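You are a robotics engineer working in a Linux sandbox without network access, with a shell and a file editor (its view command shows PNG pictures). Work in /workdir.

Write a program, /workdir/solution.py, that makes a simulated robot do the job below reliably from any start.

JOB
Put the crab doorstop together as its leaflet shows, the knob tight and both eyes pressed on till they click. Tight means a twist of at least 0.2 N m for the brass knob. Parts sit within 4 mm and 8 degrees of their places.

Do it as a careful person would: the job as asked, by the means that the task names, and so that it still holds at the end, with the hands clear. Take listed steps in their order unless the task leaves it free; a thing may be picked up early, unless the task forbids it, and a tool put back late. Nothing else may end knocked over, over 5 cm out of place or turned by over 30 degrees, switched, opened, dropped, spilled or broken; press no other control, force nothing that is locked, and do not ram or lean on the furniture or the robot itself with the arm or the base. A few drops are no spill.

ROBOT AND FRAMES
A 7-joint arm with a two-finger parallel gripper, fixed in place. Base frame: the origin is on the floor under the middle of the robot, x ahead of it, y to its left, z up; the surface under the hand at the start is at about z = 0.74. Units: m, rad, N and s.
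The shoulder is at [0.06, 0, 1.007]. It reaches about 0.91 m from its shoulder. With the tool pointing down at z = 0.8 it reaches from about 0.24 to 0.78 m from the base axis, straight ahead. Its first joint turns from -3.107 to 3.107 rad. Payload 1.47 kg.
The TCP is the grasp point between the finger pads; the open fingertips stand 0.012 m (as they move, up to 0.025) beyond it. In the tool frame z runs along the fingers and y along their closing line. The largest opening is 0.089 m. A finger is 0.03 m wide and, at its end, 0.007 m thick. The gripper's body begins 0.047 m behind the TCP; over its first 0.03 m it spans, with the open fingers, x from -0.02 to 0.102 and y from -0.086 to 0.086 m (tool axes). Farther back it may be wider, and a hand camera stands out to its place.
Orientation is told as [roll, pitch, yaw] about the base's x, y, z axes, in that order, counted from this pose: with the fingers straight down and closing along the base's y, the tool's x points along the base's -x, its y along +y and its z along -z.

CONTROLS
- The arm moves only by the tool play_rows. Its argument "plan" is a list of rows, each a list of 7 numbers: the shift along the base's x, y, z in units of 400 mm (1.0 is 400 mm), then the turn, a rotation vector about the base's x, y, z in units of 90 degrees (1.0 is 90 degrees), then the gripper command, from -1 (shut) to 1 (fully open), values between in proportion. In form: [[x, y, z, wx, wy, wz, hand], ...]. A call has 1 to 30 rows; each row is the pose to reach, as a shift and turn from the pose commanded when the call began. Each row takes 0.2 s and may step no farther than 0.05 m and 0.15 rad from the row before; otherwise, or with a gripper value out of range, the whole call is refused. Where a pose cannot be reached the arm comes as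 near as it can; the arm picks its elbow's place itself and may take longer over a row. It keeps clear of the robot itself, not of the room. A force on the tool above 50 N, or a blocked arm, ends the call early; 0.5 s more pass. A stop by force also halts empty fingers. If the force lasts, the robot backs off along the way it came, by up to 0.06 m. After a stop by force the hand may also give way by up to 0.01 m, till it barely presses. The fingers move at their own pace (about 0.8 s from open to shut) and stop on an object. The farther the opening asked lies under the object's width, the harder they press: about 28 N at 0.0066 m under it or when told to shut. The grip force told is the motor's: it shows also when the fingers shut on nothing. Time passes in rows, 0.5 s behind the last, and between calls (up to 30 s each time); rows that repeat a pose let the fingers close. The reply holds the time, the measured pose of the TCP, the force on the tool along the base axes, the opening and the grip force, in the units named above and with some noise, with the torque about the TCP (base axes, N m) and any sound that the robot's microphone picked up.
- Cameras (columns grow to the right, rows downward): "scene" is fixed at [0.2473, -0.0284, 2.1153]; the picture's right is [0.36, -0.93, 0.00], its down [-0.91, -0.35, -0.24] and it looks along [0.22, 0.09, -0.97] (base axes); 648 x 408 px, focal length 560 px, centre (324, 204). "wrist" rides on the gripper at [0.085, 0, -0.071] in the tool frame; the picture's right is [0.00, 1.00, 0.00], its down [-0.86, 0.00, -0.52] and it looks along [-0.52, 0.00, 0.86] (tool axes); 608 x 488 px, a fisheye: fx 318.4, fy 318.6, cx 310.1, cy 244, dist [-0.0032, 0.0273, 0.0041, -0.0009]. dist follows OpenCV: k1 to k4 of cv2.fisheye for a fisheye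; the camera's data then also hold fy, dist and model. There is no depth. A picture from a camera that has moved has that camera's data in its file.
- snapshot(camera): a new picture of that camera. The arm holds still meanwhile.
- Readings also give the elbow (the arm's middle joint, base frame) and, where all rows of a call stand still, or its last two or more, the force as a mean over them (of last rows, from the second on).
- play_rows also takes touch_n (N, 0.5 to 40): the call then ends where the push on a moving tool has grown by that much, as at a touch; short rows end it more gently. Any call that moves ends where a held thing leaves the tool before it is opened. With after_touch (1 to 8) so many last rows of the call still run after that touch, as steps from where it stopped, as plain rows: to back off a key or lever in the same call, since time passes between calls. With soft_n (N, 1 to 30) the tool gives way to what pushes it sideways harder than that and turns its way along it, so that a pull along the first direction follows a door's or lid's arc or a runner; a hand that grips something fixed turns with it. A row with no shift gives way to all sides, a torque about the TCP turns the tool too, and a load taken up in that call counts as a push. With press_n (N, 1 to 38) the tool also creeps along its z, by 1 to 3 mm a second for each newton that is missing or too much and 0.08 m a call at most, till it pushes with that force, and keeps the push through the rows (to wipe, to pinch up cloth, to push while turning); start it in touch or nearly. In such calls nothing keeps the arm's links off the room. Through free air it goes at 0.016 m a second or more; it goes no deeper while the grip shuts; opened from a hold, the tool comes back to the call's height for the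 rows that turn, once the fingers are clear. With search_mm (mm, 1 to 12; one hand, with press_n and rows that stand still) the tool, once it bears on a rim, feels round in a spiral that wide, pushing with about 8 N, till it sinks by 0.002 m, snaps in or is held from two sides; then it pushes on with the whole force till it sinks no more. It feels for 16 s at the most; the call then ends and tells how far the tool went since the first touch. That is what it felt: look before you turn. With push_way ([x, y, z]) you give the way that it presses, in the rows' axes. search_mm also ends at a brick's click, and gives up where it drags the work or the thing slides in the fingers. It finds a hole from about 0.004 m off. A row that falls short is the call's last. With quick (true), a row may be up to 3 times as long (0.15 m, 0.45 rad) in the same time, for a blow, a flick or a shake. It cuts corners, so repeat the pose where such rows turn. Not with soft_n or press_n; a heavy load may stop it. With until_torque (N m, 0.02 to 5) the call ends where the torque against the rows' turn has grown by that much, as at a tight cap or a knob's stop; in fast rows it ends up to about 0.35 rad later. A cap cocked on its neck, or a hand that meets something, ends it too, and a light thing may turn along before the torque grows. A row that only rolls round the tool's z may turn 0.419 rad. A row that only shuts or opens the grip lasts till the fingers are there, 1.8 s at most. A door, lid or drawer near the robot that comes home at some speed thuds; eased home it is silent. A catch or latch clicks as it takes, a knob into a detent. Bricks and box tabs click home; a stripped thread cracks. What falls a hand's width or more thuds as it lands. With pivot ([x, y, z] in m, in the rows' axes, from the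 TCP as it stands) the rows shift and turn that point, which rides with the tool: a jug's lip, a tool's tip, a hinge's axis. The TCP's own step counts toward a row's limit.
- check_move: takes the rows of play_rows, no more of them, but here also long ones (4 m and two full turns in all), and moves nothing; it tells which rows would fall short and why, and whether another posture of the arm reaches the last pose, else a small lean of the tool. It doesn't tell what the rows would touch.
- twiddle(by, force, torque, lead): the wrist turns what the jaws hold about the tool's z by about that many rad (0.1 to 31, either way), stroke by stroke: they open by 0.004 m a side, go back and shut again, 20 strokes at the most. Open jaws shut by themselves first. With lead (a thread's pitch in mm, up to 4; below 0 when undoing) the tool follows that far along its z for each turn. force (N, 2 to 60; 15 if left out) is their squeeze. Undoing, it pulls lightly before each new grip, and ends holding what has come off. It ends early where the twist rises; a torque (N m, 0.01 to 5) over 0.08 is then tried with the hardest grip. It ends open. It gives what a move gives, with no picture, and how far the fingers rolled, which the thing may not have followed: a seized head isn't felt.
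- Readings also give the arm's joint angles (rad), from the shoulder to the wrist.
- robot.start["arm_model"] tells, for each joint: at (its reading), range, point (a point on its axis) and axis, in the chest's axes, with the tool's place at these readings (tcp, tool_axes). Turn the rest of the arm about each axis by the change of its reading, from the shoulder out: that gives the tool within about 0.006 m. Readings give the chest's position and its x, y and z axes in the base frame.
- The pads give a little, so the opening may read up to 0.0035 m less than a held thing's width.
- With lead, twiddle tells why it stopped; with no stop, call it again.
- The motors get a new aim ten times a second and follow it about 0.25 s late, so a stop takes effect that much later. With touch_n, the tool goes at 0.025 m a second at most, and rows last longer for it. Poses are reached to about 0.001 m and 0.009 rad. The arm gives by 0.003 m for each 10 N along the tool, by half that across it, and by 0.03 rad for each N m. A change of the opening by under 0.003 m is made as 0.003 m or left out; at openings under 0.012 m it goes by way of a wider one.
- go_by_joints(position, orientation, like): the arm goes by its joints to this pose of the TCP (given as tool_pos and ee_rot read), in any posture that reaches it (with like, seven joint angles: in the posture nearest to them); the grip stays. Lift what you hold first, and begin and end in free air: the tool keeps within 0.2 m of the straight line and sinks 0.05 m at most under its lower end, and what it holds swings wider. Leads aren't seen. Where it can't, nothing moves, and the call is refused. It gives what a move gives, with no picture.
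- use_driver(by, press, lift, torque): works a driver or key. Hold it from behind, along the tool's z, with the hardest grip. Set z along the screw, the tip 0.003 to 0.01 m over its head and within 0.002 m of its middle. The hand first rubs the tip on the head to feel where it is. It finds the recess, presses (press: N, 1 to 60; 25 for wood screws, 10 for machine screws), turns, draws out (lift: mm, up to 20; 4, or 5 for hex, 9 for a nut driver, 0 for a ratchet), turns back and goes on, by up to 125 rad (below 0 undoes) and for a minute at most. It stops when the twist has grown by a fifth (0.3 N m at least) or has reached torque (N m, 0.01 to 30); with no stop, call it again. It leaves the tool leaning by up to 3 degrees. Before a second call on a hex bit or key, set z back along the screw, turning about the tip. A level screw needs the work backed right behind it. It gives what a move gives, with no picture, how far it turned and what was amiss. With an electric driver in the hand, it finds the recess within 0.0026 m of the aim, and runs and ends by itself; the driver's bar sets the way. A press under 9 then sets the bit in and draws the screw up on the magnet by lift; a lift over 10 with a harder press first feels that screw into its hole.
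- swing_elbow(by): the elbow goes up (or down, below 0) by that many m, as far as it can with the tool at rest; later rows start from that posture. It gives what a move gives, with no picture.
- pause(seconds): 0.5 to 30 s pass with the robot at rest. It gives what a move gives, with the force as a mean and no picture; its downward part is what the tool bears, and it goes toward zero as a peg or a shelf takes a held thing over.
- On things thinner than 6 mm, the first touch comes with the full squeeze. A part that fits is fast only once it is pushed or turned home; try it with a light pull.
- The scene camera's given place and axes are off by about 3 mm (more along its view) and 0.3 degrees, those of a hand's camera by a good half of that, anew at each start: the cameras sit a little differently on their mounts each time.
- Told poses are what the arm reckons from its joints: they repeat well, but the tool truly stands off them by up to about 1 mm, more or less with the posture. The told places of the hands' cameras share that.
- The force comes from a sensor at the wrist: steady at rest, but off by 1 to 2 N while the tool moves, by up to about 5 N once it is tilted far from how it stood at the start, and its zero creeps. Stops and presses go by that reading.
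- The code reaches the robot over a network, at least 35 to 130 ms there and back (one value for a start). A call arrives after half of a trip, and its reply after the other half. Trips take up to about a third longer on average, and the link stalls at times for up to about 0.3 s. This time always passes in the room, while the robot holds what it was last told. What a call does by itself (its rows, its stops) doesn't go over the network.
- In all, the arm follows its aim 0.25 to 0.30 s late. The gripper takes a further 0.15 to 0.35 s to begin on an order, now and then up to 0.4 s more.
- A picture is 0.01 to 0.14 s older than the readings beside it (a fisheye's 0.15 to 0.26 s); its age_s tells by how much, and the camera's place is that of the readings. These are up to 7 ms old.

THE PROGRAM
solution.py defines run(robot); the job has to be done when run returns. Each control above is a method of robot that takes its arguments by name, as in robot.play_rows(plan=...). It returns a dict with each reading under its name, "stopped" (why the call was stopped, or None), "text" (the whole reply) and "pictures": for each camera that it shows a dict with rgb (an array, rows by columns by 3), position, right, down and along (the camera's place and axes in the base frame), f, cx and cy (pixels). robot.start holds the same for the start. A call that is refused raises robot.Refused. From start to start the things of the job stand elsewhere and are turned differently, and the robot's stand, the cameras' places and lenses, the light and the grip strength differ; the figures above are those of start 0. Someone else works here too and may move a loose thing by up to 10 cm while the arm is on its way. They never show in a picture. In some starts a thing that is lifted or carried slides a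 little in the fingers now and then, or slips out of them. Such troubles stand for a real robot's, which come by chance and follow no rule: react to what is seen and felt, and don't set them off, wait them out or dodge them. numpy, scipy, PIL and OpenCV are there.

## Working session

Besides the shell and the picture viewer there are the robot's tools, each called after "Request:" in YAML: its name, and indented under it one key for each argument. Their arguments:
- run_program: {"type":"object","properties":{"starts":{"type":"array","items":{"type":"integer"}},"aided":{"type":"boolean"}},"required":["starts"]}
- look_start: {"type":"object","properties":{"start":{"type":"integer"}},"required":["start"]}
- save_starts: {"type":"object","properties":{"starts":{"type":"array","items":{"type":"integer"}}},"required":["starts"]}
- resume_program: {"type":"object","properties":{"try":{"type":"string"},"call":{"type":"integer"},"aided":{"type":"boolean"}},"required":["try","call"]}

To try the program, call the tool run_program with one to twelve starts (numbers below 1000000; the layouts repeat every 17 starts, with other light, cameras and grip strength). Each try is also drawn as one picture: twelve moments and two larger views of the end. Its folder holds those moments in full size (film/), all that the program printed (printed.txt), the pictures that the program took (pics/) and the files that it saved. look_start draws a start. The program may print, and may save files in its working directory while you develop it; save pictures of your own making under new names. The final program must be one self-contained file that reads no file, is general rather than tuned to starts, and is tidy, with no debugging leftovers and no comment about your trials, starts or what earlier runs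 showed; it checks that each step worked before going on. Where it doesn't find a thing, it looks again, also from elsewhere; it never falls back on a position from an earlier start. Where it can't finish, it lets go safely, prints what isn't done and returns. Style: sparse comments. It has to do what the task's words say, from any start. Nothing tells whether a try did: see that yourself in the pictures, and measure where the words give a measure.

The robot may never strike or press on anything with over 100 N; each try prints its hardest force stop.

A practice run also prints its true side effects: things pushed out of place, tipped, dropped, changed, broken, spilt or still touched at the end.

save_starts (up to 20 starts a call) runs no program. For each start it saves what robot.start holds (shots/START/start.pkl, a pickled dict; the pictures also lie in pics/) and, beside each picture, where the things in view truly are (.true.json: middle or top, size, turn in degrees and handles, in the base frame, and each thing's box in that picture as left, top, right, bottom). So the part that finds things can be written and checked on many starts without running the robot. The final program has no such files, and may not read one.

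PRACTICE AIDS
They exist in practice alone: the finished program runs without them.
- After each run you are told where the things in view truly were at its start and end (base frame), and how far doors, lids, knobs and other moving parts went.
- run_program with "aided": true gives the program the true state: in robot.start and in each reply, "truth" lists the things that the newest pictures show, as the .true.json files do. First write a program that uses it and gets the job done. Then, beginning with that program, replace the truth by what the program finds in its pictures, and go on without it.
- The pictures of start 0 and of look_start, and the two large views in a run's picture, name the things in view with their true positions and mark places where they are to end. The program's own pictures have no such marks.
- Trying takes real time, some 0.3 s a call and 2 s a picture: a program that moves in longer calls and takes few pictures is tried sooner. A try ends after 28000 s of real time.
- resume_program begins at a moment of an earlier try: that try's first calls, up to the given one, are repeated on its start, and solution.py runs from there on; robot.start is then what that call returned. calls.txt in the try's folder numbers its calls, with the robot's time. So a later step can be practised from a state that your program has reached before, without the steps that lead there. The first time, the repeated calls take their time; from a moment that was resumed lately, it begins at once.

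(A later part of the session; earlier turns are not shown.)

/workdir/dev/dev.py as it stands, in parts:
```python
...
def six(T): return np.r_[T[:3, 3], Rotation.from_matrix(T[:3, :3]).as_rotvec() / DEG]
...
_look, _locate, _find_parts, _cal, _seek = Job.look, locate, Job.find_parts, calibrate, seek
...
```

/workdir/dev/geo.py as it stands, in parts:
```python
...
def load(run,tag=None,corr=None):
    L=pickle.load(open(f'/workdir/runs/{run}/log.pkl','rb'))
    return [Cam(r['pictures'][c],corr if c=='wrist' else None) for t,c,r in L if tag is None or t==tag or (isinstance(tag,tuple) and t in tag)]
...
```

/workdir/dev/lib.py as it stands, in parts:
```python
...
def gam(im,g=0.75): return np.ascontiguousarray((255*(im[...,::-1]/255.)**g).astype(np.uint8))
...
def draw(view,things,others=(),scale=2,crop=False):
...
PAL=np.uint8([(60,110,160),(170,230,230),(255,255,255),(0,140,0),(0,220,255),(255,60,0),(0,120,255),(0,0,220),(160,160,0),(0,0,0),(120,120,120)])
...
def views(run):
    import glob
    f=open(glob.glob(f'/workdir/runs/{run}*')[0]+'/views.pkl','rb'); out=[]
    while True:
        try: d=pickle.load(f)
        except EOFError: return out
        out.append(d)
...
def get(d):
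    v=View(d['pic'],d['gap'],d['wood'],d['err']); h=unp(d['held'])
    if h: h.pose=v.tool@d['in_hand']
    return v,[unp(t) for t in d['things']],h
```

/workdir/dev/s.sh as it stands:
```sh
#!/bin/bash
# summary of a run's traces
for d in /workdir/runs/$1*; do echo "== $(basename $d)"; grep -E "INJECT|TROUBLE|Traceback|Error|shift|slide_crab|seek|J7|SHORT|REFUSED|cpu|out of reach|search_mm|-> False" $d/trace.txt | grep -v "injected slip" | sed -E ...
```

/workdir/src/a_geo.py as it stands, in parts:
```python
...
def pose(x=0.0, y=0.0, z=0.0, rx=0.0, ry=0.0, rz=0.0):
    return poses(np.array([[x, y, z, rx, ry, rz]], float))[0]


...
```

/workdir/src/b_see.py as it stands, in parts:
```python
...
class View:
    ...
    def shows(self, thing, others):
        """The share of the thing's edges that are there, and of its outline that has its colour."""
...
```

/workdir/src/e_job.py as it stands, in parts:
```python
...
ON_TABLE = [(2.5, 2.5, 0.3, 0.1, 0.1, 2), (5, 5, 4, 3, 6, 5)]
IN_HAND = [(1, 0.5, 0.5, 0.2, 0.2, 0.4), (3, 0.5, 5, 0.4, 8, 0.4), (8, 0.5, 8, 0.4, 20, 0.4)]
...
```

Request:
run_program:
  starts: [211,205,234,254,248,230,229,112]

```text
start 211: the program ran to its end; ended at 3106 s after 1986 calls; force stops 0; side effects: none; picture: runs/031_start211/film.png
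truly, at the start (base frame, m): walking leg middle [0.536, 0.26, 0.775], turned 144.0 degrees; swimming paddle middle [0.517, 0.23, 0.769], turned 144.0 degrees; walking leg middle [0.495, 0.203, 0.775], turned 144.0 degrees; pincer middle [0.467, 0.18, 0.778], turned 144.0 degrees; walking leg middle [0.454, 0.146, 0.775], turned 144.0 degrees; walking leg middle [0.575, -0.132, 0.775], turned 154.0 degrees; pincer middle [0.551, -0.159, 0.778], turned 154.0 degrees; walking leg middle [0.545, -0.195, 0.775], turned 154.0 degrees; walking leg middle [0.53, -0.226, 0.775], turned 154.0 degrees; swimming paddle middle [0.516, -0.258, 0.769], turned 154.0 degrees; carapace middle [0.772, 0.285, 0.752], turned -92.0 degrees; brass knob middle [0.782, -0.201, 0.751], turned -53.0 degrees; crab eye middle [0.817, -0.278, 0.752], turned -119.0 degrees; peg board middle [0.535, -0.19, 0.755], turned -116.0 degrees; peg board middle [0.486, 0.209, 0.755], turned -126.0 degrees; crab belly middle [0.72, 0.04, 0.775], turned -90.0 degrees
truly, at the end (base frame, m): walking leg middle [0.723, 0.145, 0.769], turned 88.0 degrees; swimming paddle middle [0.792, -0.012, 0.763], turned -30.0 degrees; walking leg middle [0.681, 0.134, 0.769], turned 115.0 degrees; pincer middle [0.638, 0.097, 0.772], turned 151.0 degrees; walking leg middle [0.763, 0.131, 0.769], turned 62.0 degrees; walking leg middle [0.681, -0.054, 0.769], turned -115.0 degrees; pincer middle [0.638, -0.016, 0.772], turned -152.0 degrees; walking leg middle [0.723, -0.066, 0.769], turned -88.0 degrees; walking leg middle [0.763, -0.051, 0.769], turned -62.0 degrees; swimming paddle middle [0.792, 0.091, 0.763], turned 30.0 degrees; carapace middle [0.721, 0.04, 0.782], turned -90.0 degrees; brass knob middle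 [0.72, 0.04, 0.806], turned -84.0 degrees; crab eye middle [0.678, 0.024, 0.796], turned -98.0 degrees; peg board middle [0.486, 0.209, 0.755], turned -126.0 degrees; peg board middle [0.535, -0.19, 0.755], turned -116.0 degrees; crab belly middle [0.72, 0.04, 0.775], turned -90.0 degrees
Stopped: no eye is to be seen. Not fitted: eye

start 205: the program ran to its end; ended at 1153 s after 671 calls; force stops 0; side effects: none; picture: runs/031_start205/film.png
truly, at the start (base frame, m): walking leg middle [0.461, 0.309, 0.775], turned -151.0 degrees; swimming paddle middle [0.479, 0.279, 0.769], turned -151.0 degrees; walking leg middle [0.495, 0.248, 0.775], turned -151.0 degrees; pincer middle [0.504, 0.213, 0.778], turned -151.0 degrees; walking leg middle [0.529, 0.187, 0.775], turned -151.0 degrees; walking leg middle [0.541, -0.156, 0.775], turned 176.0 degrees; pincer middle [0.529, -0.19, 0.778], turned 176.0 degrees; walking leg middle [0.536, -0.226, 0.775], turned 176.0 degrees; walking leg middle [0.534, -0.26, 0.775], turned 176.0 degrees; swimming paddle middle [0.533, -0.295, 0.769], turned 176.0 degrees; carapace middle [0.744, 0.349, 0.752], turned -102.0 degrees; brass knob middle [0.777, -0.082, 0.751], turned -106.0 degrees; crab eye middle [0.806, -0.251, 0.752], turned -83.0 degrees; crab eye middle [0.7, -0.309, 0.752], turned -87.0 degrees; peg board middle [0.526, -0.225, 0.755], turned -94.0 degrees
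truly, at the end (base frame, m): walking leg middle [0.734, 0.124, 0.769], turned 62.0 degrees; swimming paddle middle [0.763, 0.085, 0.763], turned 31.0 degrees; walking leg middle [0.693, 0.139, 0.769], turned 88.0 degrees; pincer middle [0.61, -0.024, 0.772], turned -152.0 degrees; walking leg middle [0.652, 0.126, 0.769], turned 116.0 degrees; walking leg middle [0.653, -0.061, 0.769], turned -115.0 degrees; pincer middle [0.609, 0.089, 0.772], turned 152.0 degrees; walking leg middle [0.696, -0.072, 0.769], turned -87.0 degrees; walking leg middle [0.736, -0.057, 0.769], turned -61.0 degrees; swimming paddle middle [0.765, -0.018, 0.763], turned -29.0 degrees; carapace middle [0.692, 0.032, 0.782], turned -89.0 degrees; brass knob middle [0.692, 0.033, 0.806], turned -64.0 degrees; crab eye middle [0.65, 0.049, 0.796], turned -82.0 degrees; crab eye middle [0.65, 0.015, 0.796], turned -86.0 degrees; peg board middle [0.486, 0.243, 0.755], turned -61.0 degrees; green pane middle [0.575, 0.49, 0.795], turned 0.0 degrees
The crab doorstop is together.

start 234: the program ran to its end; ended at 849 s after 460 calls; force stops 0; side effects: none; picture: runs/031_start234/film.png
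truly, at the start (base frame, m): walking leg middle [0.514, 0.397, 0.775], turned -159.0 degrees; swimming paddle middle [0.528, 0.365, 0.769], turned -159.0 degrees; walking leg middle [0.539, 0.332, 0.775], turned -159.0 degrees; pincer middle [0.543, 0.296, 0.778], turned -159.0 degrees; walking leg middle [0.564, 0.267, 0.775], turned -159.0 degrees; walking leg middle [0.538, -0.106, 0.775], turned 161.0 degrees; pincer middle [0.517, -0.136, 0.778], turned 161.0 degrees; walking leg middle [0.515, -0.172, 0.775], turned 161.0 degrees; walking leg middle [0.503, -0.205, 0.775], turned 161.0 degrees; swimming paddle middle [0.493, -0.239, 0.769], turned 161.0 degrees; carapace middle [0.723, 0.29, 0.752], turned -95.0 degrees; brass knob middle [0.644, -0.141, 0.751], turned -55.0 degrees; crab eye middle [0.807, -0.242, 0.752], turned -90.0 degrees; crab eye middle [0.793, -0.302, 0.752], turned -127.0 degrees; peg board middle [0.505, -0.169, 0.755], turned -109.0 degrees; crab belly middle [0.72, 0.04, 0.775], turned -90.0 degrees
truly, at the end (base frame, m): walking leg middle [0.745, 0.121, 0.769], turned 63.0 degrees; swimming paddle middle [0.775, 0.082, 0.763], turned 31.0 degrees; walking leg middle [0.704, 0.135, 0.769], turned 89.0 degrees; pincer middle [0.62, 0.084, 0.772], turned 153.0 degrees; walking leg middle [0.663, 0.122, 0.769], turned 116.0 degrees; walking leg middle [0.666, -0.065, 0.769], turned -114.0 degrees; pincer middle [0.622, -0.03, 0.772], turned -150.0 degrees; walking leg middle [0.708, -0.076, 0.769], turned -87.0 degrees; walking leg middle [0.749, -0.061, 0.769], turned -60.0 degrees; swimming paddle middle [0.777, -0.021, 0.763], turned -28.0 degrees; carapace middle [0.704, 0.03, 0.782], turned -89.0 degrees; brass knob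 middle [0.703, 0.029, 0.806], turned -102.0 degrees; crab eye middle [0.662, 0.012, 0.796], turned -88.0 degrees; crab eye middle [0.661, 0.046, 0.796], turned -128.0 degrees; peg board middle [0.53, 0.328, 0.755], turned -69.0 degrees; green pane middle [0.575, 0.49, 0.795], turned 0.0 degrees
The crab doorstop is together.

start 254: the program ran to its end; ended at 721 s after 402 calls; force stops 0; side effects: none; picture: runs/031_start254/film.png
truly, at the start (base frame, m): walking leg middle [0.493, 0.31, 0.775], turned -175.0 degrees; swimming paddle middle [0.498, 0.276, 0.769], turned -175.0 degrees; walking leg middle [0.499, 0.241, 0.775], turned -175.0 degrees; pincer middle [0.493, 0.205, 0.778], turned -175.0 degrees; walking leg middle [0.506, 0.171, 0.775], turned -175.0 degrees; walking leg middle [0.509, -0.146, 0.775], turned -169.0 degrees; pincer middle [0.506, -0.182, 0.778], turned -169.0 degrees; walking leg middle [0.522, -0.215, 0.775], turned -169.0 degrees; walking leg middle [0.529, -0.249, 0.775], turned -169.0 degrees; swimming paddle middle [0.537, -0.283, 0.769], turned -169.0 degrees; carapace middle [0.669, 0.326, 0.752], turned -76.0 degrees; brass knob middle [0.715, -0.177, 0.751], turned -99.0 degrees; crab eye middle [0.647, -0.268, 0.752], turned -101.0 degrees; crab eye middle [0.796, -0.198, 0.752], turned -75.0 degrees; peg board middle [0.512, -0.217, 0.755], turned -79.0 degrees
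truly, at the end (base frame, m): walking leg middle [0.744, 0.13, 0.769], turned 63.0 degrees; swimming paddle middle [0.774, 0.09, 0.763], turned 30.0 degrees; walking leg middle [0.704, 0.144, 0.769], turned 88.0 degrees; pincer middle [0.619, 0.095, 0.772], turned 152.0 degrees; walking leg middle [0.662, 0.132, 0.769], turned 115.0 degrees; walking leg middle [0.663, -0.056, 0.769], turned -115.0 degrees; pincer middle [0.619, -0.019, 0.772], turned -152.0 degrees; walking leg middle [0.704, -0.067, 0.769], turned -87.0 degrees; walking leg middle [0.745, -0.053, 0.769], turned -62.0 degrees; swimming paddle middle [0.774, -0.013, 0.763], turned -30.0 degrees; carapace middle [0.702, 0.038, 0.782], turned -89.0 degrees; brass knob middle [0.701, 0.038, 0.806], turned -125.0 degrees; crab eye middle [0.66, 0.02, 0.796], turned -102.0 degrees; crab eye middle [0.66, 0.054, 0.796], turned -74.0 degrees; peg board middle [0.489, 0.24, 0.755], turned -85.0 degrees; green pane middle [0.575, 0.49, 0.795], turned 0.0 degrees
The crab doorstop is together.

start 248: the program ran to its end; ended at 723 s after 409 calls; force stops 0; side effects: none; picture: runs/031_start248/film.png
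truly, at the start (base frame, m): walking leg middle [0.538, 0.272, 0.775], turned 173.0 degrees; swimming paddle middle [0.535, 0.237, 0.769], turned 173.0 degrees; walking leg middle [0.529, 0.202, 0.775], turned 173.0 degrees; pincer middle [0.515, 0.169, 0.778], turned 173.0 degrees; walking leg middle [0.52, 0.133, 0.775], turned 173.0 degrees; walking leg middle [0.585, -0.126, 0.775], turned 177.0 degrees; pincer middle [0.574, -0.161, 0.778], turned 177.0 degrees; walking leg middle [0.582, -0.196, 0.775], turned 177.0 degrees; walking leg middle [0.58, -0.231, 0.775], turned 177.0 degrees; swimming paddle middle [0.579, -0.266, 0.769], turned 177.0 degrees; carapace middle [0.68, 0.289, 0.752], turned -94.0 degrees; brass knob middle [0.696, -0.156, 0.751], turned -77.0 degrees; crab eye middle [0.794, -0.225, 0.752], turned -62.0 degrees; crab eye middle [0.708, -0.263, 0.752], turned -107.0 degrees; peg board middle [0.518, 0.204, 0.755], turned -97.0 degrees; crab belly middle [0.72, 0.04, 0.775], turned -90.0 degrees
truly, at the end (base frame, m): walking leg middle [0.752, 0.129, 0.769], turned 63.0 degrees; swimming paddle middle [0.782, 0.09, 0.763], turned 30.0 degrees; walking leg middle [0.712, 0.144, 0.769], turned 88.0 degrees; pincer middle [0.627, 0.094, 0.772], turned 152.0 degrees; walking leg middle [0.67, 0.132, 0.769], turned 115.0 degrees; walking leg middle [0.671, -0.056, 0.769], turned -114.0 degrees; pincer middle [0.628, -0.019, 0.772], turned -152.0 degrees; walking leg middle [0.713, -0.067, 0.769], turned -88.0 degrees; walking leg middle [0.753, -0.053, 0.769], turned -62.0 degrees; swimming paddle middle [0.782, -0.013, 0.763], turned -30.0 degrees; carapace middle [0.71, 0.038, 0.782], turned -90.0 degrees; brass knob middle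 [0.71, 0.038, 0.806], turned -99.0 degrees; crab eye middle [0.668, 0.055, 0.796], turned -62.0 degrees; crab eye middle [0.668, 0.021, 0.796], turned -106.0 degrees; peg board middle [0.518, 0.203, 0.755], turned -97.0 degrees; green pane middle [0.575, 0.49, 0.795], turned 0.0 degrees
The crab doorstop is together.

start 230: the program ran to its end; ended at 830 s after 483 calls; force stops 0; side effects: none; picture: runs/031_start230/film.png
truly, at the start (base frame, m): walking leg middle [0.494, 0.248, 0.775], turned -150.0 degrees; swimming paddle middle [0.513, 0.218, 0.769], turned -150.0 degrees; walking leg middle [0.529, 0.187, 0.775], turned -150.0 degrees; pincer middle [0.538, 0.152, 0.778], turned -150.0 degrees; walking leg middle [0.563, 0.127, 0.775], turned -150.0 degrees; walking leg middle [0.495, -0.067, 0.775], turned -159.0 degrees; pincer middle [0.499, -0.103, 0.778], turned -159.0 degrees; walking leg middle [0.52, -0.133, 0.775], turned -159.0 degrees; walking leg middle [0.533, -0.165, 0.775], turned -159.0 degrees; swimming paddle middle [0.547, -0.197, 0.769], turned -159.0 degrees; carapace middle [0.719, 0.276, 0.752], turned -107.0 degrees; brass knob middle [0.753, -0.136, 0.751], turned -78.0 degrees; crab eye middle [0.793, -0.199, 0.752], turned -66.0 degrees; crab eye middle [0.676, -0.321, 0.752], turned -104.0 degrees; peg board middle [0.511, -0.136, 0.755], turned -69.0 degrees; crab belly middle [0.72, 0.04, 0.775], turned -90.0 degrees
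truly, at the end (base frame, m): walking leg middle [0.753, 0.129, 0.769], turned 62.0 degrees; swimming paddle middle [0.782, 0.089, 0.763], turned 30.0 degrees; walking leg middle [0.712, 0.143, 0.769], turned 88.0 degrees; pincer middle [0.629, -0.02, 0.772], turned -151.0 degrees; walking leg middle [0.67, 0.131, 0.769], turned 116.0 degrees; walking leg middle [0.672, -0.057, 0.769], turned -114.0 degrees; pincer middle [0.628, 0.093, 0.772], turned 153.0 degrees; walking leg middle [0.713, -0.068, 0.769], turned -88.0 degrees; walking leg middle [0.754, -0.053, 0.769], turned -62.0 degrees; swimming paddle middle [0.783, -0.014, 0.763], turned -30.0 degrees; carapace middle [0.711, 0.037, 0.782], turned -89.0 degrees; brass knob middle [0.71, 0.037, 0.806], turned -101.0 degrees; crab eye middle [0.668, 0.054, 0.796], turned -72.0 degrees; crab eye middle [0.669, 0.02, 0.796], turned -104.0 degrees; peg board middle [0.52, 0.182, 0.755], turned -60.0 degrees; green pane middle [0.575, 0.49, 0.795], turned 0.0 degrees
The crab doorstop is together.

start 229: the program ran to its end; ended at 841 s after 482 calls; force stops 0; side effects: none; picture: runs/031_start229/film.png
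truly, at the start (base frame, m): walking leg middle [0.594, 0.403, 0.775], turned -176.0 degrees; swimming paddle middle [0.598, 0.368, 0.769], turned -176.0 degrees; walking leg middle [0.598, 0.333, 0.775], turned -176.0 degrees; pincer middle [0.591, 0.298, 0.778], turned -176.0 degrees; walking leg middle [0.603, 0.263, 0.775], turned -176.0 degrees; walking leg middle [0.601, -0.1, 0.775], turned -168.0 degrees; pincer middle [0.599, -0.136, 0.778], turned -168.0 degrees; walking leg middle [0.616, -0.168, 0.775], turned -168.0 degrees; walking leg middle [0.623, -0.203, 0.775], turned -168.0 degrees; swimming paddle middle [0.631, -0.237, 0.769], turned -168.0 degrees; carapace middle [0.754, 0.282, 0.752], turned -99.0 degrees; brass knob middle [0.787, -0.17, 0.751], turned -63.0 degrees; crab eye middle [0.714, -0.215, 0.752], turned -87.0 degrees; crab eye middle [0.716, -0.273, 0.752], turned -103.0 degrees; peg board middle [0.588, 0.333, 0.755], turned -86.0 degrees
truly, at the end (base frame, m): walking leg middle [0.776, 0.12, 0.769], turned 62.0 degrees; swimming paddle middle [0.805, 0.08, 0.763], turned 29.0 degrees; walking leg middle [0.736, 0.134, 0.769], turned 87.0 degrees; pincer middle [0.65, 0.086, 0.772], turned 152.0 degrees; walking leg middle [0.693, 0.123, 0.769], turned 115.0 degrees; walking leg middle [0.693, -0.065, 0.769], turned -115.0 degrees; pincer middle [0.65, -0.028, 0.772], turned -152.0 degrees; walking leg middle [0.734, -0.077, 0.769], turned -89.0 degrees; walking leg middle [0.775, -0.063, 0.769], turned -63.0 degrees; swimming paddle middle [0.804, -0.023, 0.763], turned -31.0 degrees; carapace middle [0.732, 0.028, 0.782], turned -90.0 degrees; brass knob middle [0.732, 0.029, 0.806], turned -14.0 degrees; crab eye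 middle [0.69, 0.012, 0.796], turned -86.0 degrees; crab eye middle [0.69, 0.046, 0.796], turned -105.0 degrees; peg board middle [0.588, 0.333, 0.755], turned -86.0 degrees; green pane middle [0.575, 0.49, 0.795], turned 0.0 degrees
The crab doorstop is together.

start 112: the program ran to its end; ended at 1533 s after 962 calls; force stops 0; side effects: none; picture: runs/031_start112/film.png
truly, at the start (base frame, m): walking leg middle [0.538, 0.272, 0.775], turned 173.0 degrees; swimming paddle middle [0.535, 0.237, 0.769], turned 173.0 degrees; walking leg middle [0.529, 0.202, 0.775], turned 173.0 degrees; pincer middle [0.515, 0.169, 0.778], turned 173.0 degrees; walking leg middle [0.52, 0.133, 0.775], turned 173.0 degrees; walking leg middle [0.585, -0.126, 0.775], turned 177.0 degrees; pincer middle [0.574, -0.161, 0.778], turned 177.0 degrees; walking leg middle [0.582, -0.196, 0.775], turned 177.0 degrees; walking leg middle [0.58, -0.231, 0.775], turned 177.0 degrees; swimming paddle middle [0.579, -0.266, 0.769], turned 177.0 degrees; carapace middle [0.68, 0.289, 0.752], turned -94.0 degrees; brass knob middle [0.696, -0.156, 0.751], turned -77.0 degrees; crab eye middle [0.794, -0.225, 0.752], turned -62.0 degrees; crab eye middle [0.708, -0.263, 0.752], turned -107.0 degrees; peg board middle [0.518, 0.204, 0.755], turned -97.0 degrees
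truly, at the end (base frame, m): walking leg middle [0.747, 0.202, 0.769], turned 66.0 degrees; swimming paddle middle [0.778, 0.165, 0.763], turned 35.0 degrees; walking leg middle [0.708, 0.213, 0.769], turned 88.0 degrees; pincer middle [0.624, 0.158, 0.772], turned 157.0 degrees; walking leg middle [0.664, 0.198, 0.769], turned 120.0 degrees; walking leg middle [0.679, 0.011, 0.769], turned -110.0 degrees; pincer middle [0.633, 0.045, 0.772], turned -147.0 degrees; walking leg middle [0.721, 0.003, 0.769], turned -83.0 degrees; walking leg middle [0.76, 0.02, 0.769], turned -58.0 degrees; swimming paddle middle [0.786, 0.062, 0.763], turned -26.0 degrees; carapace middle [0.712, 0.109, 0.782], turned -88.0 degrees; brass knob middle [0.711, 0.108, 0.806], turned -97.0 degrees; crab eye middle [0.67, 0.09, 0.796], turned -30.0 degrees; crab eye middle [0.669, 0.124, 0.796], turned 107.0 degrees; peg board middle [0.518, 0.203, 0.755], turned -97.0 degrees; green pane middle [0.575, 0.49, 0.795], turned 0.0 degrees
The crab doorstop is together.
```

```bash
cd /workdir; dev/s.sh 031 125 17 | cut -c1-125
```

```text
== 031_start112
[ 21 35] slide_crab 
[126 203] TROUBLE the held thing left the tool
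[150 239] seek leg [ 589.97 -239.05 15. ] v 24 leg[630,-235,28,-7,-6,177] [6.71 0.94 0.93 0]
[159 257] TROUBLE the held thing left the tool
[183 294] seek leg [ 600.91 -236.13 15. ] v 31 leg[644,-236,31,-11,0,173] [7.26 0.98 0.79 0]
[393 621] TROUBLE the carapace does not go on
[404 639] TROUBLE the crab is not where it was
[414 654] shift shell[707,37,85,-0,-0,-90] w38,awk0 [475,8,0,-0,-0,-150]
[443 703] seek eye [ 703.79 -259.41 15. ] v 74 eye[707,-263,0,0,0,79] [0. 0.57 0.74 0]
[479 781] search [0, 0, -0]
[496 973] TROUBLE the held thing left the tool
[518 1007] seek eye [698.52 -79.29 15. ] v 87 NONE None
[528 1033] seek eye [768.6 -28.02 15. ] v 90 NONE None
[538 1057] seek eye [664.3 -38.95 15. ] v 93 NONE None
[548 1081] seek eye [663.1 96.47 15. ] v 96 NONE None
[558 1100] seek eye [730.28 117.51 15. ] v 99 NONE None
[568 1123] seek eye [692.78 124.52 15. ] v 102 NONE None
The crab doorstop is together.
== 031_start205
[ 21 38] slide_crab 
[ 33 66] shift knob[776,-81,-0,0,0,0] w31,awk7 [748,-152,0,0,0,0]
[ 42 81] TROUBLE the brass knob has slipped from the fingers
[ 67 126] seek knob [776.05 -79.9 15. ] v 12 knob[781,-83,0,0,0,-61] [0. 0.9 0.73 0]
[273 476] TROUBLE the pincer does not go on
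[284 493] shift pincer[650,65,43,-4,1,152] w14,awk0 [582,33,16,0,0,152]
[301 520] TROUBLE the held thing left the tool
[325 559] seek pincer [533.12 2.48 15. ] v 52 pincer[575,-12,8,-32,-109,109] [90. 0.88 0.86 0]
[325 559] shift pincer[575,-12,8,-32,-109,109] w58,awk18 [521,-24,8,-71,-67,68]
[352 606] shift pincer[521,-24,8,-71,-67,68] w57,awk36 [490,-23,16,0,0,87]
[427 732] TROUBLE the carapace is not where it was
[450 774] seek shell [673.43 349.07 15. ] v 75 shell[681,358,0,-0,-0,-97] [0. 0.9 0.88 0.9 ]
[470 811] shift knob[781,-83,0,0,0,-61] w31,awk14 [748,-152,0,0,0,-61]
[581 1153] cpu 50
The crab doorstop is together.
== 031_start211
[274 447] shift knob[782,-200,-0,-0,-0,0] w31,awk14 [748,-168,0,0,0,0]
[309 514] search [0, 0, -0]
[345 733] TROUBLE the eye is not where it was
[368 772] seek eye [ 884.51 -229.83 15. ] v 56 NONE None
[378 794] seek eye [777.16 -22.81 15. ] v 59 NONE None
[388 818] seek eye [702.5 -58.28 15. ] v 62 NONE None
[398 837] seek eye [741.52 -41.96 15. ] v 65 NONE None
[408 862] seek eye [778.27 100.28 15. ] v 68 NONE None
[420 892] seek eye [665.82 -82.23 15. ] v 72 NONE None
[457 947] seek eye [ 884.46 -229.48 15. ] v 83 NONE None
[467 971] seek eye [741.83 -41.76 15. ] v 86 NONE None
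[477 997] seek eye [777.12 -22.85 15. ] v 89 NONE None
[487 1022] seek eye [778.49 100.8 15. ] v 92 NONE None
[497 1048] seek eye [711.65 -63.69 15. ] v 95 NONE None
[507 1073] seek eye [720.58 -98.21 15. ] v 98 NONE None
[547 1140] seek eye [ 884.8 -229.16 15. ] v 110 NONE None
[557 1164] seek eye [776.43 -23.36 15. ] v 113 NONE None
Stopped: no eye is to be seen. Not fitted: eye
== 031_start229
[ 21 37] slide_crab 
[ 34 64] shift shell[753,281,-0,-0,0,-98] w52,awk14 [747,295,0,0,0,-68]
[288 465] shift knob[785,-170,-0,0,0,-0] w31,awk7 [748,-168,0,0,0,-0]
[309 494] TROUBLE the brass knob is not where it was
[330 530] seek knob [ 743.56 -170.09 15. ] v 52 knob[747,-168,0,0,0,-74] [0. 0.88 0.83 0]
[423 841] cpu 35
The crab doorstop is together.
== 031_start230
[ 21 34] slide_crab 
[221 351] TROUBLE the held thing left the tool
[245 388] seek pincer [565.24 136.17 15. ] v 38 pincer[598,174,32,-17,109,-104] [90.14 0.89 0.9 0.9 ]
[245 388] shift pincer[598,174,32,-17,109,-104] w57,awk36 [587,23,16,0,0,178]
[399 796] search [0, -0, 0] | stopped in row 12: it sank and bears again, or is held from two sides
[423 830] cpu 33
The crab doorstop is together.
== 031_start234
[ 36 72] slide_crab 
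[265 456] TROUBLE the carapace is not where it was
[288 499] seek shell [774.37 334.98 15. ] v 50 shell[790,356,0,-0,-0,-97] [0. 0.86 0.9 0]
[401 849] cpu 39
The crab doorstop is together.
== 031_start248
[ 21 35] slide_crab 
[363 723] cpu 27
The crab doorstop is together.
== 031_start254
[ 21 37] slide_crab 
[356 721] cpu 25
The crab doorstop is together.
```

View /workdir/runs/031_start211/film.png

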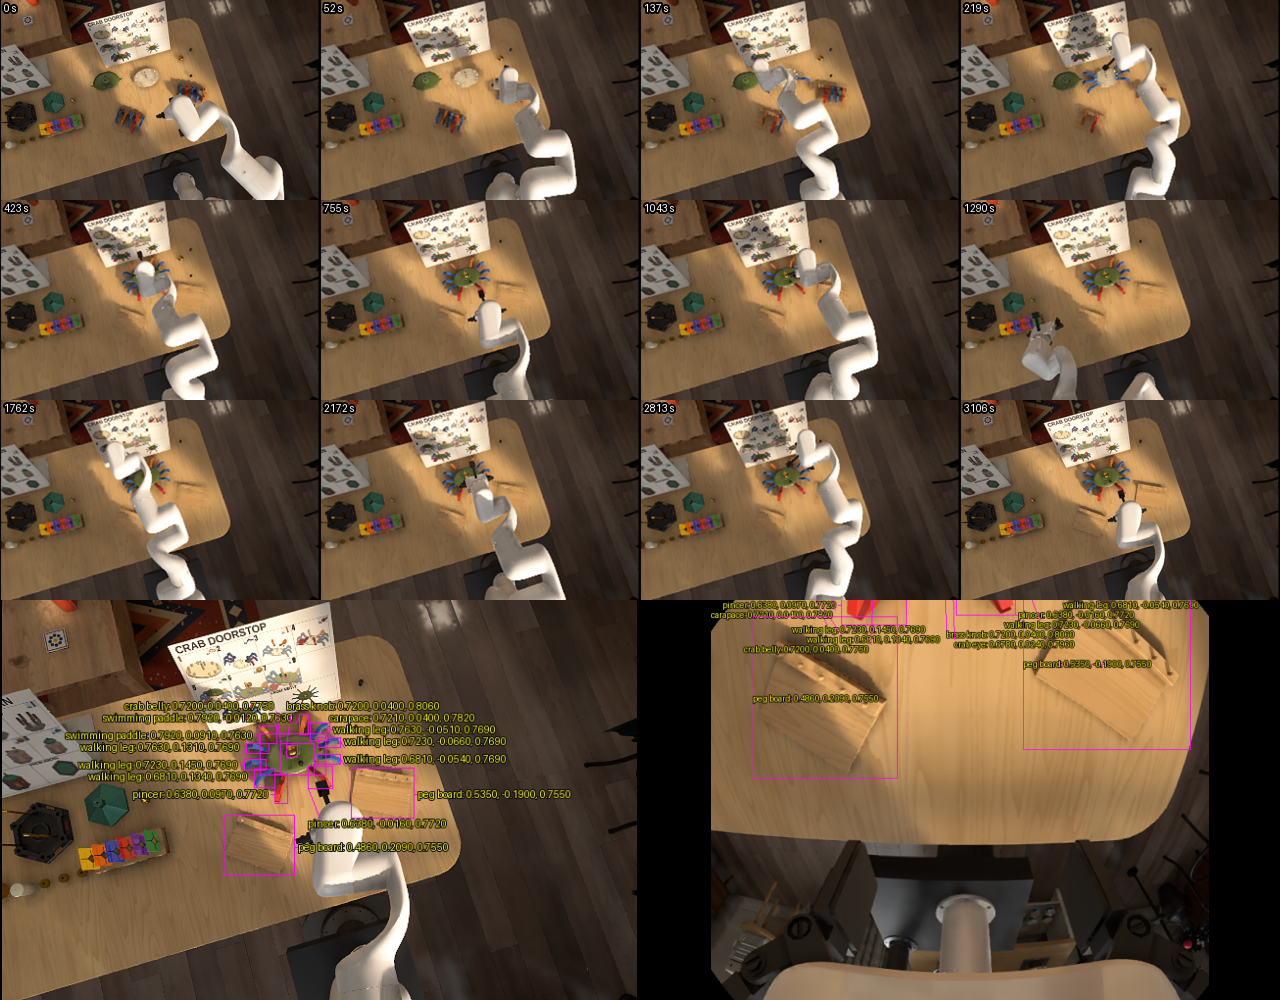

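```bash
cd /workdir/dev; ls ../runs/031_start211/film | tr '\n' ' '; grep -n "seek eye \[ 88" ../runs/031_start211/trace.txt | cut -c1-70 | tail -3; cat > t54.py <<'E'
exec(open("lib.py").read())
import glob
f=open('/workdir/runs/031_start211/views.pkl','rb'); V=[pickle.load(f) for _ in range(62)]
pickle.dump(V[48:62],open('e211.pkl','wb'))
ims=[]
for n in (49,50,56,57,58):
    v,T,h=get(V[n]); ims.append(np.vstack([gam(v.rgb,1),PAL[v.labels]])); print(n,six(v.tool))
top=cv2.resize(np.hstack(ims),None,fx=0.5,fy=0.5,interpolation=cv2.INTER_AREA)
fs=sorted(glob.glob('/workdir/runs/031_start211/film/*'))
row=[cv2.resize(cv2.imread(x)[20:220,330:530],(253,253)) for x in fs[4:12:1][:6]]
row=np.hstack(row); row=np.pad(row,((0,0),(0,top.shape[1]-row.shape[1]),(0,0)))
cv2.imwrite('/workdir/v/a.png',np.vstack([top,row]))
E
OMP_NUM_THREADS=1 python t54.py
```

```text
00_0s.png 01_52s.png 02_137s.png 03_219s.png 04_423s.png 05_755s.png 06_1043s.png 07_1290s.png 08_1762s.png 09_2172s.png 10_2813s.png 11_3106s.png 386:[1263  2589]   seek eye [ 884.84 -229.85   15.  ] v 326 NONE None
403:[1353  2772]   seek eye [ 884.59 -229.54   15.  ] v 353 NONE None
420:[1443  2953]   seek eye [ 885.18 -229.69   15.  ] v 380 NONE None
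49 [ 655.34 -226.81   68.93 -179.98    0.39   -0.18]
50 [678.99  25.13  92.9  179.95  -0.41   0.74]
56 [ 752.34 -159.68  136.56   82.55 -159.93    0.27]
57 [ 744.64 -190.61  133.53 -178.33   24.2    -0.19]
58 [ 735.32 -220.06  135.29 -122.67 -131.69    0.18]
```

View /workdir/v/a.png

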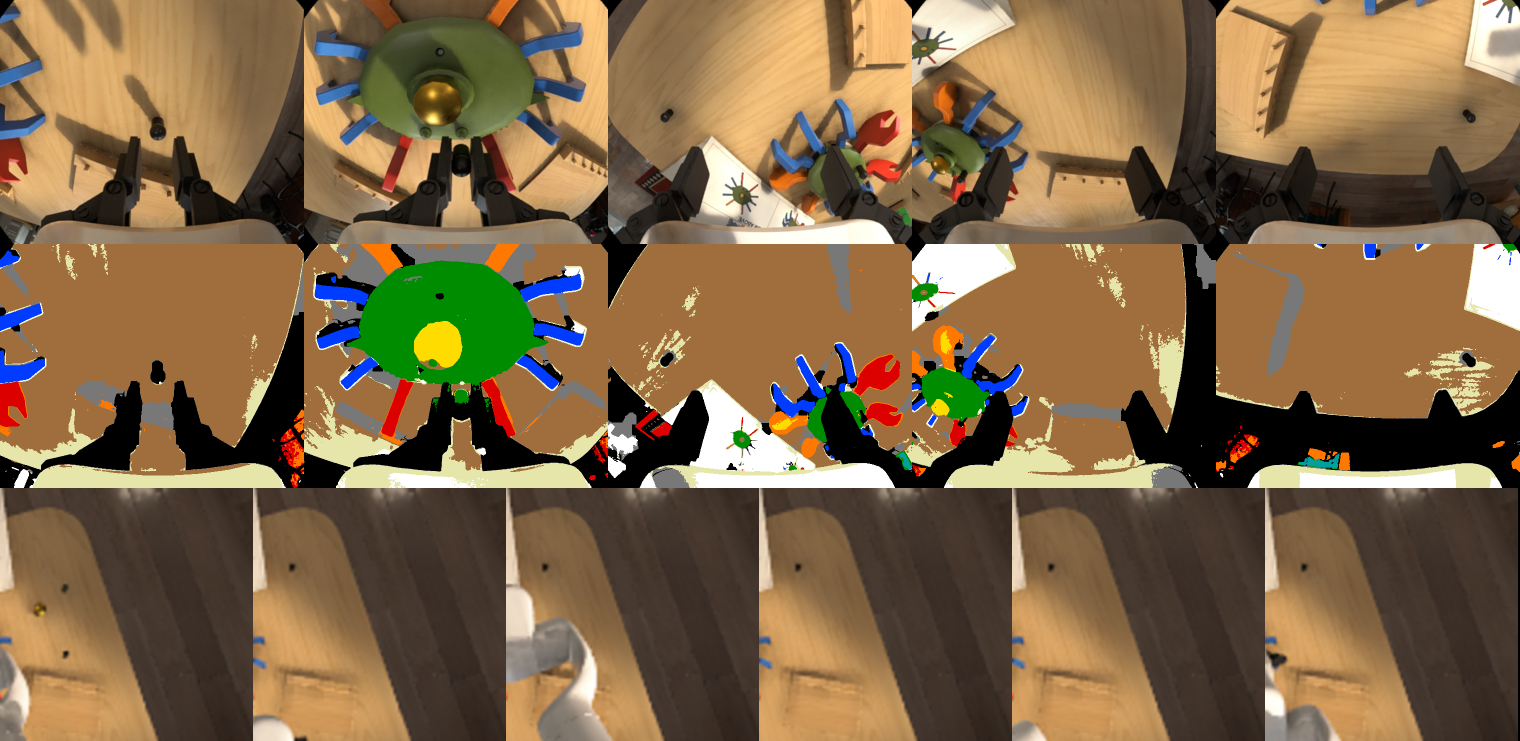

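```bash
cd /workdir/dev; cat state.py | head -50; grep -n -B22 "TROUBLE the carapace does not go on" ../runs/031_start112/trace.txt | cut -c1-175
```

```text
import sys; _n=__name__; __name__='x'; exec(open("dry.py").read()); __name__=_n
class R0:
    start=dict(finger_gap=.089,ee_rot=[0,0,0],tool_pos=[.45,0,1.0]); Refused=KeyError
Dry.survey=lambda self: None
def state(run,k=-1):
    V=views(run); v,T,h=get(V[k]); j=Job(R0); j.__class__=Dry; j.log=[]
    for t in T:
        if t.kind=='belly': j.belly=t
        elif t.kind=='leaflet': j.leaflet=t
        elif t.kind=='board': j.boards.append(t)
        else:
            if t.seat is not None: t.seat=[s for k_,s in STEPS if np.allclose(s,t.seat) and k_==t.kind][0]
            j.parts.append(t)
    j.ground=Ground([get(V[i]|{'err':V[6]['err']})[0] for i in range(3)],[t for t in get(V[6])[1] if t.kind!='leaflet'])
    return j
def plan_view(j,extra=(),s=1.2):
    im=np.full((int(520*s),int(800*s),3),230,np.uint8); C={'leg':(255,80,0),'paddle':(0,130,255),'pincer':(0,0,200),'shell':(0,130,0),'knob':(0,200,230),'eye':(0,0,0),'belly':(150,170,170),'board':(90,130,170),'leaflet':(255,255,255),'hand':(200,0,200)}
    for t in [*j.things(),*extra]:
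        for c in t.shape.corners:
            P=moved(t.pose,c); cv2.fillConvexPoly(im,cv2.convexHull(np.int32(np.c_[420-P[:,1],900-P[:,0]]*s)),C[t.kind])
    return im
209-[360   575]  play_rows {'touch_n': 6} z 34.5 F [ 0.3  0.8 -0.5] Tz 0.0 gap 0.0497 
210-[361   577]  shut on 38.0
211-[362   578]  play_rows {'touch_n': 10} z 46.5 F [ 0.6  0.3 -4.4] Tz 0.0 gap 0.038 
212-[362   578] mount shell [0.0,0.0,30.0,0.0,0.0,0.0]
213-[362   578]  lower [0.0,0.0,30.0,0.0,0.0,0.0] 
214-[365   583]   v60 track_held shell[706.5,39.0,85.8,-0.0,-0.3,-90.5] d [ 0.87 -0.34 -0.18 -0.05 -0.33  0.07] shows [0.87 0.98] 135
215-[369   587]   play_rows {'touch_n': 5} z 105.1 F [ 1.   0.6 -3.6] Tz 0.01 gap 0.038 stopped in row 3: touch
216-[370   589]  play_rows {'touch_n': 10} z 121.6 F [ 0.5  0.8 -4.2] Tz -0.01 gap 0.038 
217-[370   589]  lower [0.0,0.0,30.0,0.0,0.0,0.0] 
218-[373   591]   v61 track_held shell[706.9,37.7,86.2,-0.1,-0.3,-90.4] d [ 0.01  0.01 -0.   -0.02 -0.01 -0.17] shows [0.91 0.99] 135
219-[377   598]   play_rows {'touch_n': 5} z 89.2 F [ 0.7  1.  -3.3] Tz 0.0 gap 0.038 stopped in row 14: touch
220-[378   601]   play_rows {'press_n': 5, 'soft_n': 1, 'push_way': [0, 0, -1]} z 69.1 F [ 0.5  0.9 -4.6] Tz 0.01 gap 0.038 
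221-[379   603]  play_rows {'touch_n': 10} z 85.8 F [ 0.1  0.8 -4.5] Tz -0.01 gap 0.038 
222-[379   603]  lower [0.0,0.0,30.0,0.0,0.0,0.0] 
223-[382   606]   v62 track_held shell[706.7,37.8,86.2,0.2,0.1,-90.4] d [ 0.04 -0.   -0.05 -0.09 -0.05 -0.  ] shows [0.92 0.99] 135
224-[384   608]   play_rows {'touch_n': 5} z 105.1 F [ 1.1  0.8 -2.7] Tz 0.01 gap 0.038 stopped in row 5: touch
225-[385   610]  play_rows {'touch_n': 10} z 120.8 F [ 0.1  1.  -4.7] Tz 0.0 gap 0.038 
226-[385   610]  lower [0.0,0.0,30.0,0.0,0.0,0.0] 
227-[388   613]   v63 track_held shell[707.6,37.5,85.9,-0.0,-0.4,-90.4] d [ 0.01 -0.01 -0.02 -0.03  0.01  0.05] shows [0.91 0.98] 135
228-[391   617]   play_rows {'touch_n': 5} z 102.4 F [ 6.   2.1 -6.3] Tz -0.01 gap 0.038 stopped in row 6: touch
229-[392   620]   play_rows {'press_n': 5, 'soft_n': 1, 'push_way': [0, 0, -1]} z 74.9 F [ 1.5  1.6 -4.7] Tz 0.01 gap 0.038 
230-[393   621]  play_rows {'touch_n': 10} z 91.6 F [ 1.1  1.3 -4.6] Tz 0.01 gap 0.038 
231:[393   621]  TROUBLE the carapace does not go on
```

```bash
cd /workdir/dev; grep -n -B22 "TROUBLE the carapace does not go on" ../runs/027_start117/trace.txt | grep -E "track|touch_n.: 5. z|press" | cut -c1-175;  grep -A45 "TROUBLE the carapace does not go on" ../runs/027_start117/trace.txt | grep -A8 "mount shell" | cut -c1-175
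```

```text
143-[244   390]   v40 track_held shell[718.4,41.7,85.9,0.3,0.1,-90.1] d [ 0.29  0.01  0.2  -0.04  0.16  0.05] shows [0.86 0.95] 192
144-[246   395]   play_rows {'touch_n': 5} z 90.9 F [ 0.8 -1.3 -1.4] Tz 0.01 gap 0.052 stopped in row 16: touch
145-[247   398]   play_rows {'press_n': 5, 'soft_n': 1, 'push_way': [0, 0, -1]} z 90.9 F [-0.5 -0.5  0.5] Tz 0.0 gap 0.052 
148-[251   403]   v41 track_held shell[717.5,40.3,84.9,0.5,-0.1,-90.6] d [-0.    0.03 -0.07  0.01  0.48  0.06] shows [0.9  0.93] 192
149-[255   410]   play_rows {'touch_n': 5} z 91.2 F [-0.2 -0.6 -1.5] Tz 0.0 gap 0.052 stopped in row 16: touch
150-[256   413]   play_rows {'press_n': 5, 'soft_n': 1, 'push_way': [0, 0, -1]} z 91.2 F [ 0.2 -0.6 -1.2] Tz 0.0 gap 0.052 
153-[260   418]   v42 track_held shell[718.1,41.9,85.3,0.2,-0.0,-90.1] d [-0.06 -0.03 -0.   -0.04  0.15 -0.03] shows [0.9  0.94] 192
154-[264   422]   play_rows {'touch_n': 5} z 105.3 F [ 3.4 -0.8 -4.9] Tz 0.0 gap 0.052 stopped in row 6: touch
155-[265   425]   play_rows {'press_n': 5, 'soft_n': 1, 'push_way': [0, 0, -1]} z 88.0 F [-0.5 -0.8 -3.9] Tz 0.01 gap 0.052 
158-[269   430]   v43 track_held shell[718.5,41.1,86.7,0.7,-0.8,-90.3] d [-0.05 -0.06  0.   -0.05  0.97 -0.04] shows [0.9  0.91] 217
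159-[271   435]   play_rows {'touch_n': 5} z 91.0 F [ 0.8 -0.3 -1.3] Tz -0.01 gap 0.052 stopped in row 16: touch
160-[272   438]   play_rows {'press_n': 5, 'soft_n': 1, 'push_way': [0, 0, -1]} z 91.0 F [-0.2 -0.3  0.6] Tz 0.0 gap 0.052 
[302   480] mount shell [0.0,0.0,30.0,0.0,0.0,0.0]
[302   480]  lower [0.0,0.0,30.0,0.0,0.0,0.0] 
[305   484]   v49 track_held shell[718.1,40.6,86.4,-0.3,0.3,-90.1] d [-0.18 -0.05 -0.26 -0.01 -0.19  0.  ] shows [0.88 0.98] 139
[309   492]   play_rows {'touch_n': 5} z 77.1 F [ 0.5 -0.4 -3.6] Tz -0.01 gap 0.038 
[310   495]   play_rows {'touch_n': 5} z 65.6 F [ 2.1 -0.7 -0.8] Tz 0.0 gap 0.038 
[312   498]  confirm shell[719.0,40.6,30.1,0.1,-0.1,-90.2] [0.0,0.0,30.0,0.0,0.0,0.0]
[314   499]   v50 confirm shell[718.5,41.0,30.0,0.1,0.2,-90.0] d [-0.37 -0.56 -0.19 -0.18  0.21  0.23] shows [0.89 0.99] 161
[314   499] pick knob[626.2,-55.8,-0.0,0.0,0.0,0.1] grip(w31,awk0,[0.0,-0.0,27.1,-155.9,90.0,0.0])
[318   507]  v51 grasp knob[627.0,-56.0,-0.1,0.0,0.0,0.4] d [ 0.75 -0.23 -0.14  0.02  0.01  0.26] shows [0.92 0.77] 52
```

```bash
cd /workdir/dev; grep -B30 "TROUBLE the pincer does not go on" ../runs/031_start205/trace.txt | grep -vE "lower|touch_n.: 10" | cut -c1-165 | sed 's/play_rows //; s/ +/ /g'; grep -B8 "knob has slipped" ../runs/031_start205/trace.txt | cut -c1-165;  grep -B14 "knob is not where" ../runs/031_start229/trace.txt | cut -c1-165
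```

```text
[230   409] pick pincer[546.0,236.3,22.0,-0.0,0.0,-150.6] grip(w14,awk0,[34.0,0.0,24.4,0.0,180.0,0.0])
[233   416]  v39 grasp pincer[546.0,236.0,21.6,-0.0,0.0,-150.8] d [ 0.12  0.34 -0.44 -0.01 -0.02 -0.2 ] shows [0.76 0.96] 59
[237   422]  {'touch_n': 6} z 46.3 F [-0.4  0.3  0.1] Tz -0.02 gap 0.0215 
[238   424]  shut on 13.9
[239   425] mount pincer [-34.0,-40.0,16.0,-0.0,-0.0,-118.0]
[242   430]   v40 track_held pincer[651.4,66.9,44.8,0.1,-0.3,152.5] d [-0.91  0.04  0.38 -0.02 -0.05  0.11] shows [0.75 0.95] 36
[242   430]   v40 track_held pincer[650.5,67.3,44.8,5.2,-1.7,152.7] d [-0.75  0.24 -1.91  0.02 -3.87 -0.17] shows [0.83 0.96] 36
[242   430]   v40 track_crab belly[691.9,32.7,-0.1,0.0,0.0,-89.3] d [ 0.2  -0.2  -0.14  0.    0.   -0.04] shows [0.93 0.81] 88
[246   436]   {'touch_n': 5} z 51.3 F [-0.6  0.3  0.1] Tz -0.02 gap 0.0139 stopped in row 6: touch
[250   441]   v41 track_held pincer[651.7,67.0,44.6,0.4,-0.3,152.8] d [-0.05 -0.07 -0.    0.02  0.03  0.07] shows [0.86 0.94] 36
[250   441]   v41 track_crab belly[691.8,32.8,-0.2,0.0,0.0,-89.4] d [-0.19 -0.06 -0.18  0.    0.   -0.07] shows [0.92 0.81] 95
[254   447]   {'touch_n': 5} z 51.7 F [-0.6  0.5  0.1] Tz -0.02 gap 0.0139 stopped in row 5: touch
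[258   452]   v42 track_held pincer[650.7,66.8,44.8,0.2,0.3,152.8] d [-0.04  0.02  0.02  0.02  0.02 -0.04] shows [0.89 0.95] 36
[258   452]   v42 track_crab belly[691.6,32.6,-0.1,0.0,0.0,-89.4] d [ 0.22 -0.22 -0.12  0.    0.    0.06] shows [0.88 0.81] 92
[262   457]   {'touch_n': 5} z 48.5 F [-0.8  0.  -1.1] Tz -0.04 gap 0.0139 stopped in row 6: touch
[263   460]   {'press_n': 5, 'soft_n': 1, 'push_way': [0, 0, -1]} z 42.3 F [-0.6  0.4  5. ] Tz -0.02 gap 0.0139 
[267   465]   v43 track_held pincer[650.2,66.0,42.3,-0.2,0.3,152.6] d [ 0.12  0.16 -0.22  0.03  0.1  -0.29] shows [0.72 0.96] 36
[267   465]   v43 track_held pincer[650.9,65.7,43.4,-4.5,1.3,152.4] d [ 0.04  0.01  0.65  0.08  3.38 -0.13] shows [0.84 0.97] 37
[267   465]   v43 track_crab belly[691.7,32.6,-0.2,0.0,0.0,-89.4] d [-0.01  0.13 -0.24  0.    0.    0.  ] shows [0.88 0.83] 91
[271   471]   {'touch_n': 5} z 49.6 F [-0.7  0.2 -1.1] Tz -0.03 gap 0.0139 stopped in row 7: touch
[272   474]   {'press_n': 5, 'soft_n': 1, 'push_way': [0, 0, -1]} z 42.9 F [-1.2  0.7  3. ] Tz -0.03 gap 0.0139 
[273   476]  TROUBLE the pincer does not go on
[ 28    58]  shut on 8.1
[ 33    66]  v7 track_crab belly[691.9,33.0,-0.2,0.0,0.0,-89.3] d [-2.86  1.44 -0.21  0.    0.    0.67] shows [0.84 1.  ] 243
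[ 33    66] shift knob[776.6,-81.8,-0.0,0.0,0.0,0.3] grip(w31,awk7,[-0.9,1.6,28.7,152.6,-88.1,9.3]) [748.0,-152.0,0.0,0.0,0.0,0.3]
[ 33    66]  pick knob[776.6,-81.8,-0.0,0.0,0.0,0.3] grip(w31,awk7,[-0.9,1.6,28.7,152.6,-88.1,9.3])
[ 36    71]   v8 grasp knob[778.3,-81.9,0.0,0.0,0.0,0.3] d [ 1.66 -0.14  0.04  0.01  0.01  0.02] shows [0.85 0.84] 52
[ 40    77]   play_rows {'touch_n': 6} z 28.8 F [-0.1  0.1 -0.1] Tz 0.0 gap 0.0429 
[ 41    79]   shut on 31.9
[ 42    81]   play_rows {'touch_n': 5} z 47.0 F [-0.6  0.4  1.9] Tz 0.0 gap 0.0 stopped in row 4: touch
[ 42    81]   TROUBLE the brass knob has slipped from the fingers
[288   465]   v45 confirm shell[731.6,27.4,30.3,-0.3,0.1,-90.3] d [ 0.79 -0.84  0.13 -0.23 -0.07  0.16] shows [0.88 0.98] 193
[288   465] shift knob[785.2,-170.6,-0.0,0.0,0.0,-0.1] grip(w31,awk7,[-1.8,0.0,28.7,179.7,-0.0,11.0]) [748.0,-168.0,0.0,0.0,0.0,-0.1]
[288   465]  pick knob[785.2,-170.6,-0.0,0.0,0.0,-0.1] grip(w31,awk7,[-1.8,0.0,28.7,179.7,-0.0,11.0])
[291   470]   v46 grasp knob[786.3,-170.8,0.2,-0.0,0.0,-0.2] d [ 1.12 -0.18  0.24 -0.    0.01 -0.06] shows [0.83 0.86] 52
[295   475]   play_rows {'touch_n': 6} z 28.2 F [-0.6  0.3 -0.1] Tz -0.01 gap 0.0423 
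[296   477]   shut on 30.4
[297   479]   play_rows {'touch_n': 5} z 40.7 F [-0.3  0.5 -0.8] Tz -0.02 gap 0.0304 
[297   479]  set_down [748.0,-168.0,0.0,0.0,0.0,-0.1]
[300   482]   v47 track_held knob[747.8,-168.8,33.0,-0.0,0.2,-0.2] d [0.29 0.09 1.55 0.04 0.08 0.02] shows [0.65 0.77] 34
[300   482]   v47 track_held knob[748.3,-168.7,35.1,0.1,2.0,-0.2] d [ 1.63  0.08 -0.42  0.17 -1.72  0.02] shows [0.88 0.72] 32
[304   488]   play_rows {'touch_n': 3} z 28.8 F [-0.9  0.3  0.1] Tz -0.01 gap 0.0304 stopped in row 8: touch
[306   491] pick knob[748.0,-168.0,0.0,0.0,0.0,-0.1] grip(w31,awk0,[0.0,-0.0,27.1,-180.0,0.0,0.0])
[309   494]  v48 grasp knob[747.6,-168.4,-0.1,0.0,-0.0,0.2] d [-0.41 -0.44 -0.14  0.   -0.    0.34] shows [0.56 0.83] 52
[309   494]  lose knob[748.0,-168.0,0.0,0.0,0.0,-0.1]
[309   494]  TROUBLE the brass knob is not where it was
```

```bash
cd /workdir/dev; cat > t55.py <<'E'
exec(open("lib.py").read())
V=views('031_start205')
ims=[]
v,T,h=get(V[40])
for sp in IN_HAND[:2]:
    r=_locate(v,h,[],sp,v.tool@pose(z=10)); print(v.shows(r,[]))
    ims.append(draw(v,[r],[],3)[600:1350,700:1160])
V=views('031_start229')
v,T,h=get(V[48]); k=[t for t in T if t.kind=='knob'][0]; O=[t for t in T if t is not k]
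r=_locate(v,k,O,ON_TABLE[0]); im=draw(v,[r],O,6,True); ims.append(cv2.resize(im,(600,750)))
cv2.imwrite('/workdir/v/a.png',np.hstack(ims))
E
OMP_NUM_THREADS=1 python t55.py
```

```text
(0.75, 0.946236559139785)
(0.8333333333333334, 0.9566787003610109)
```

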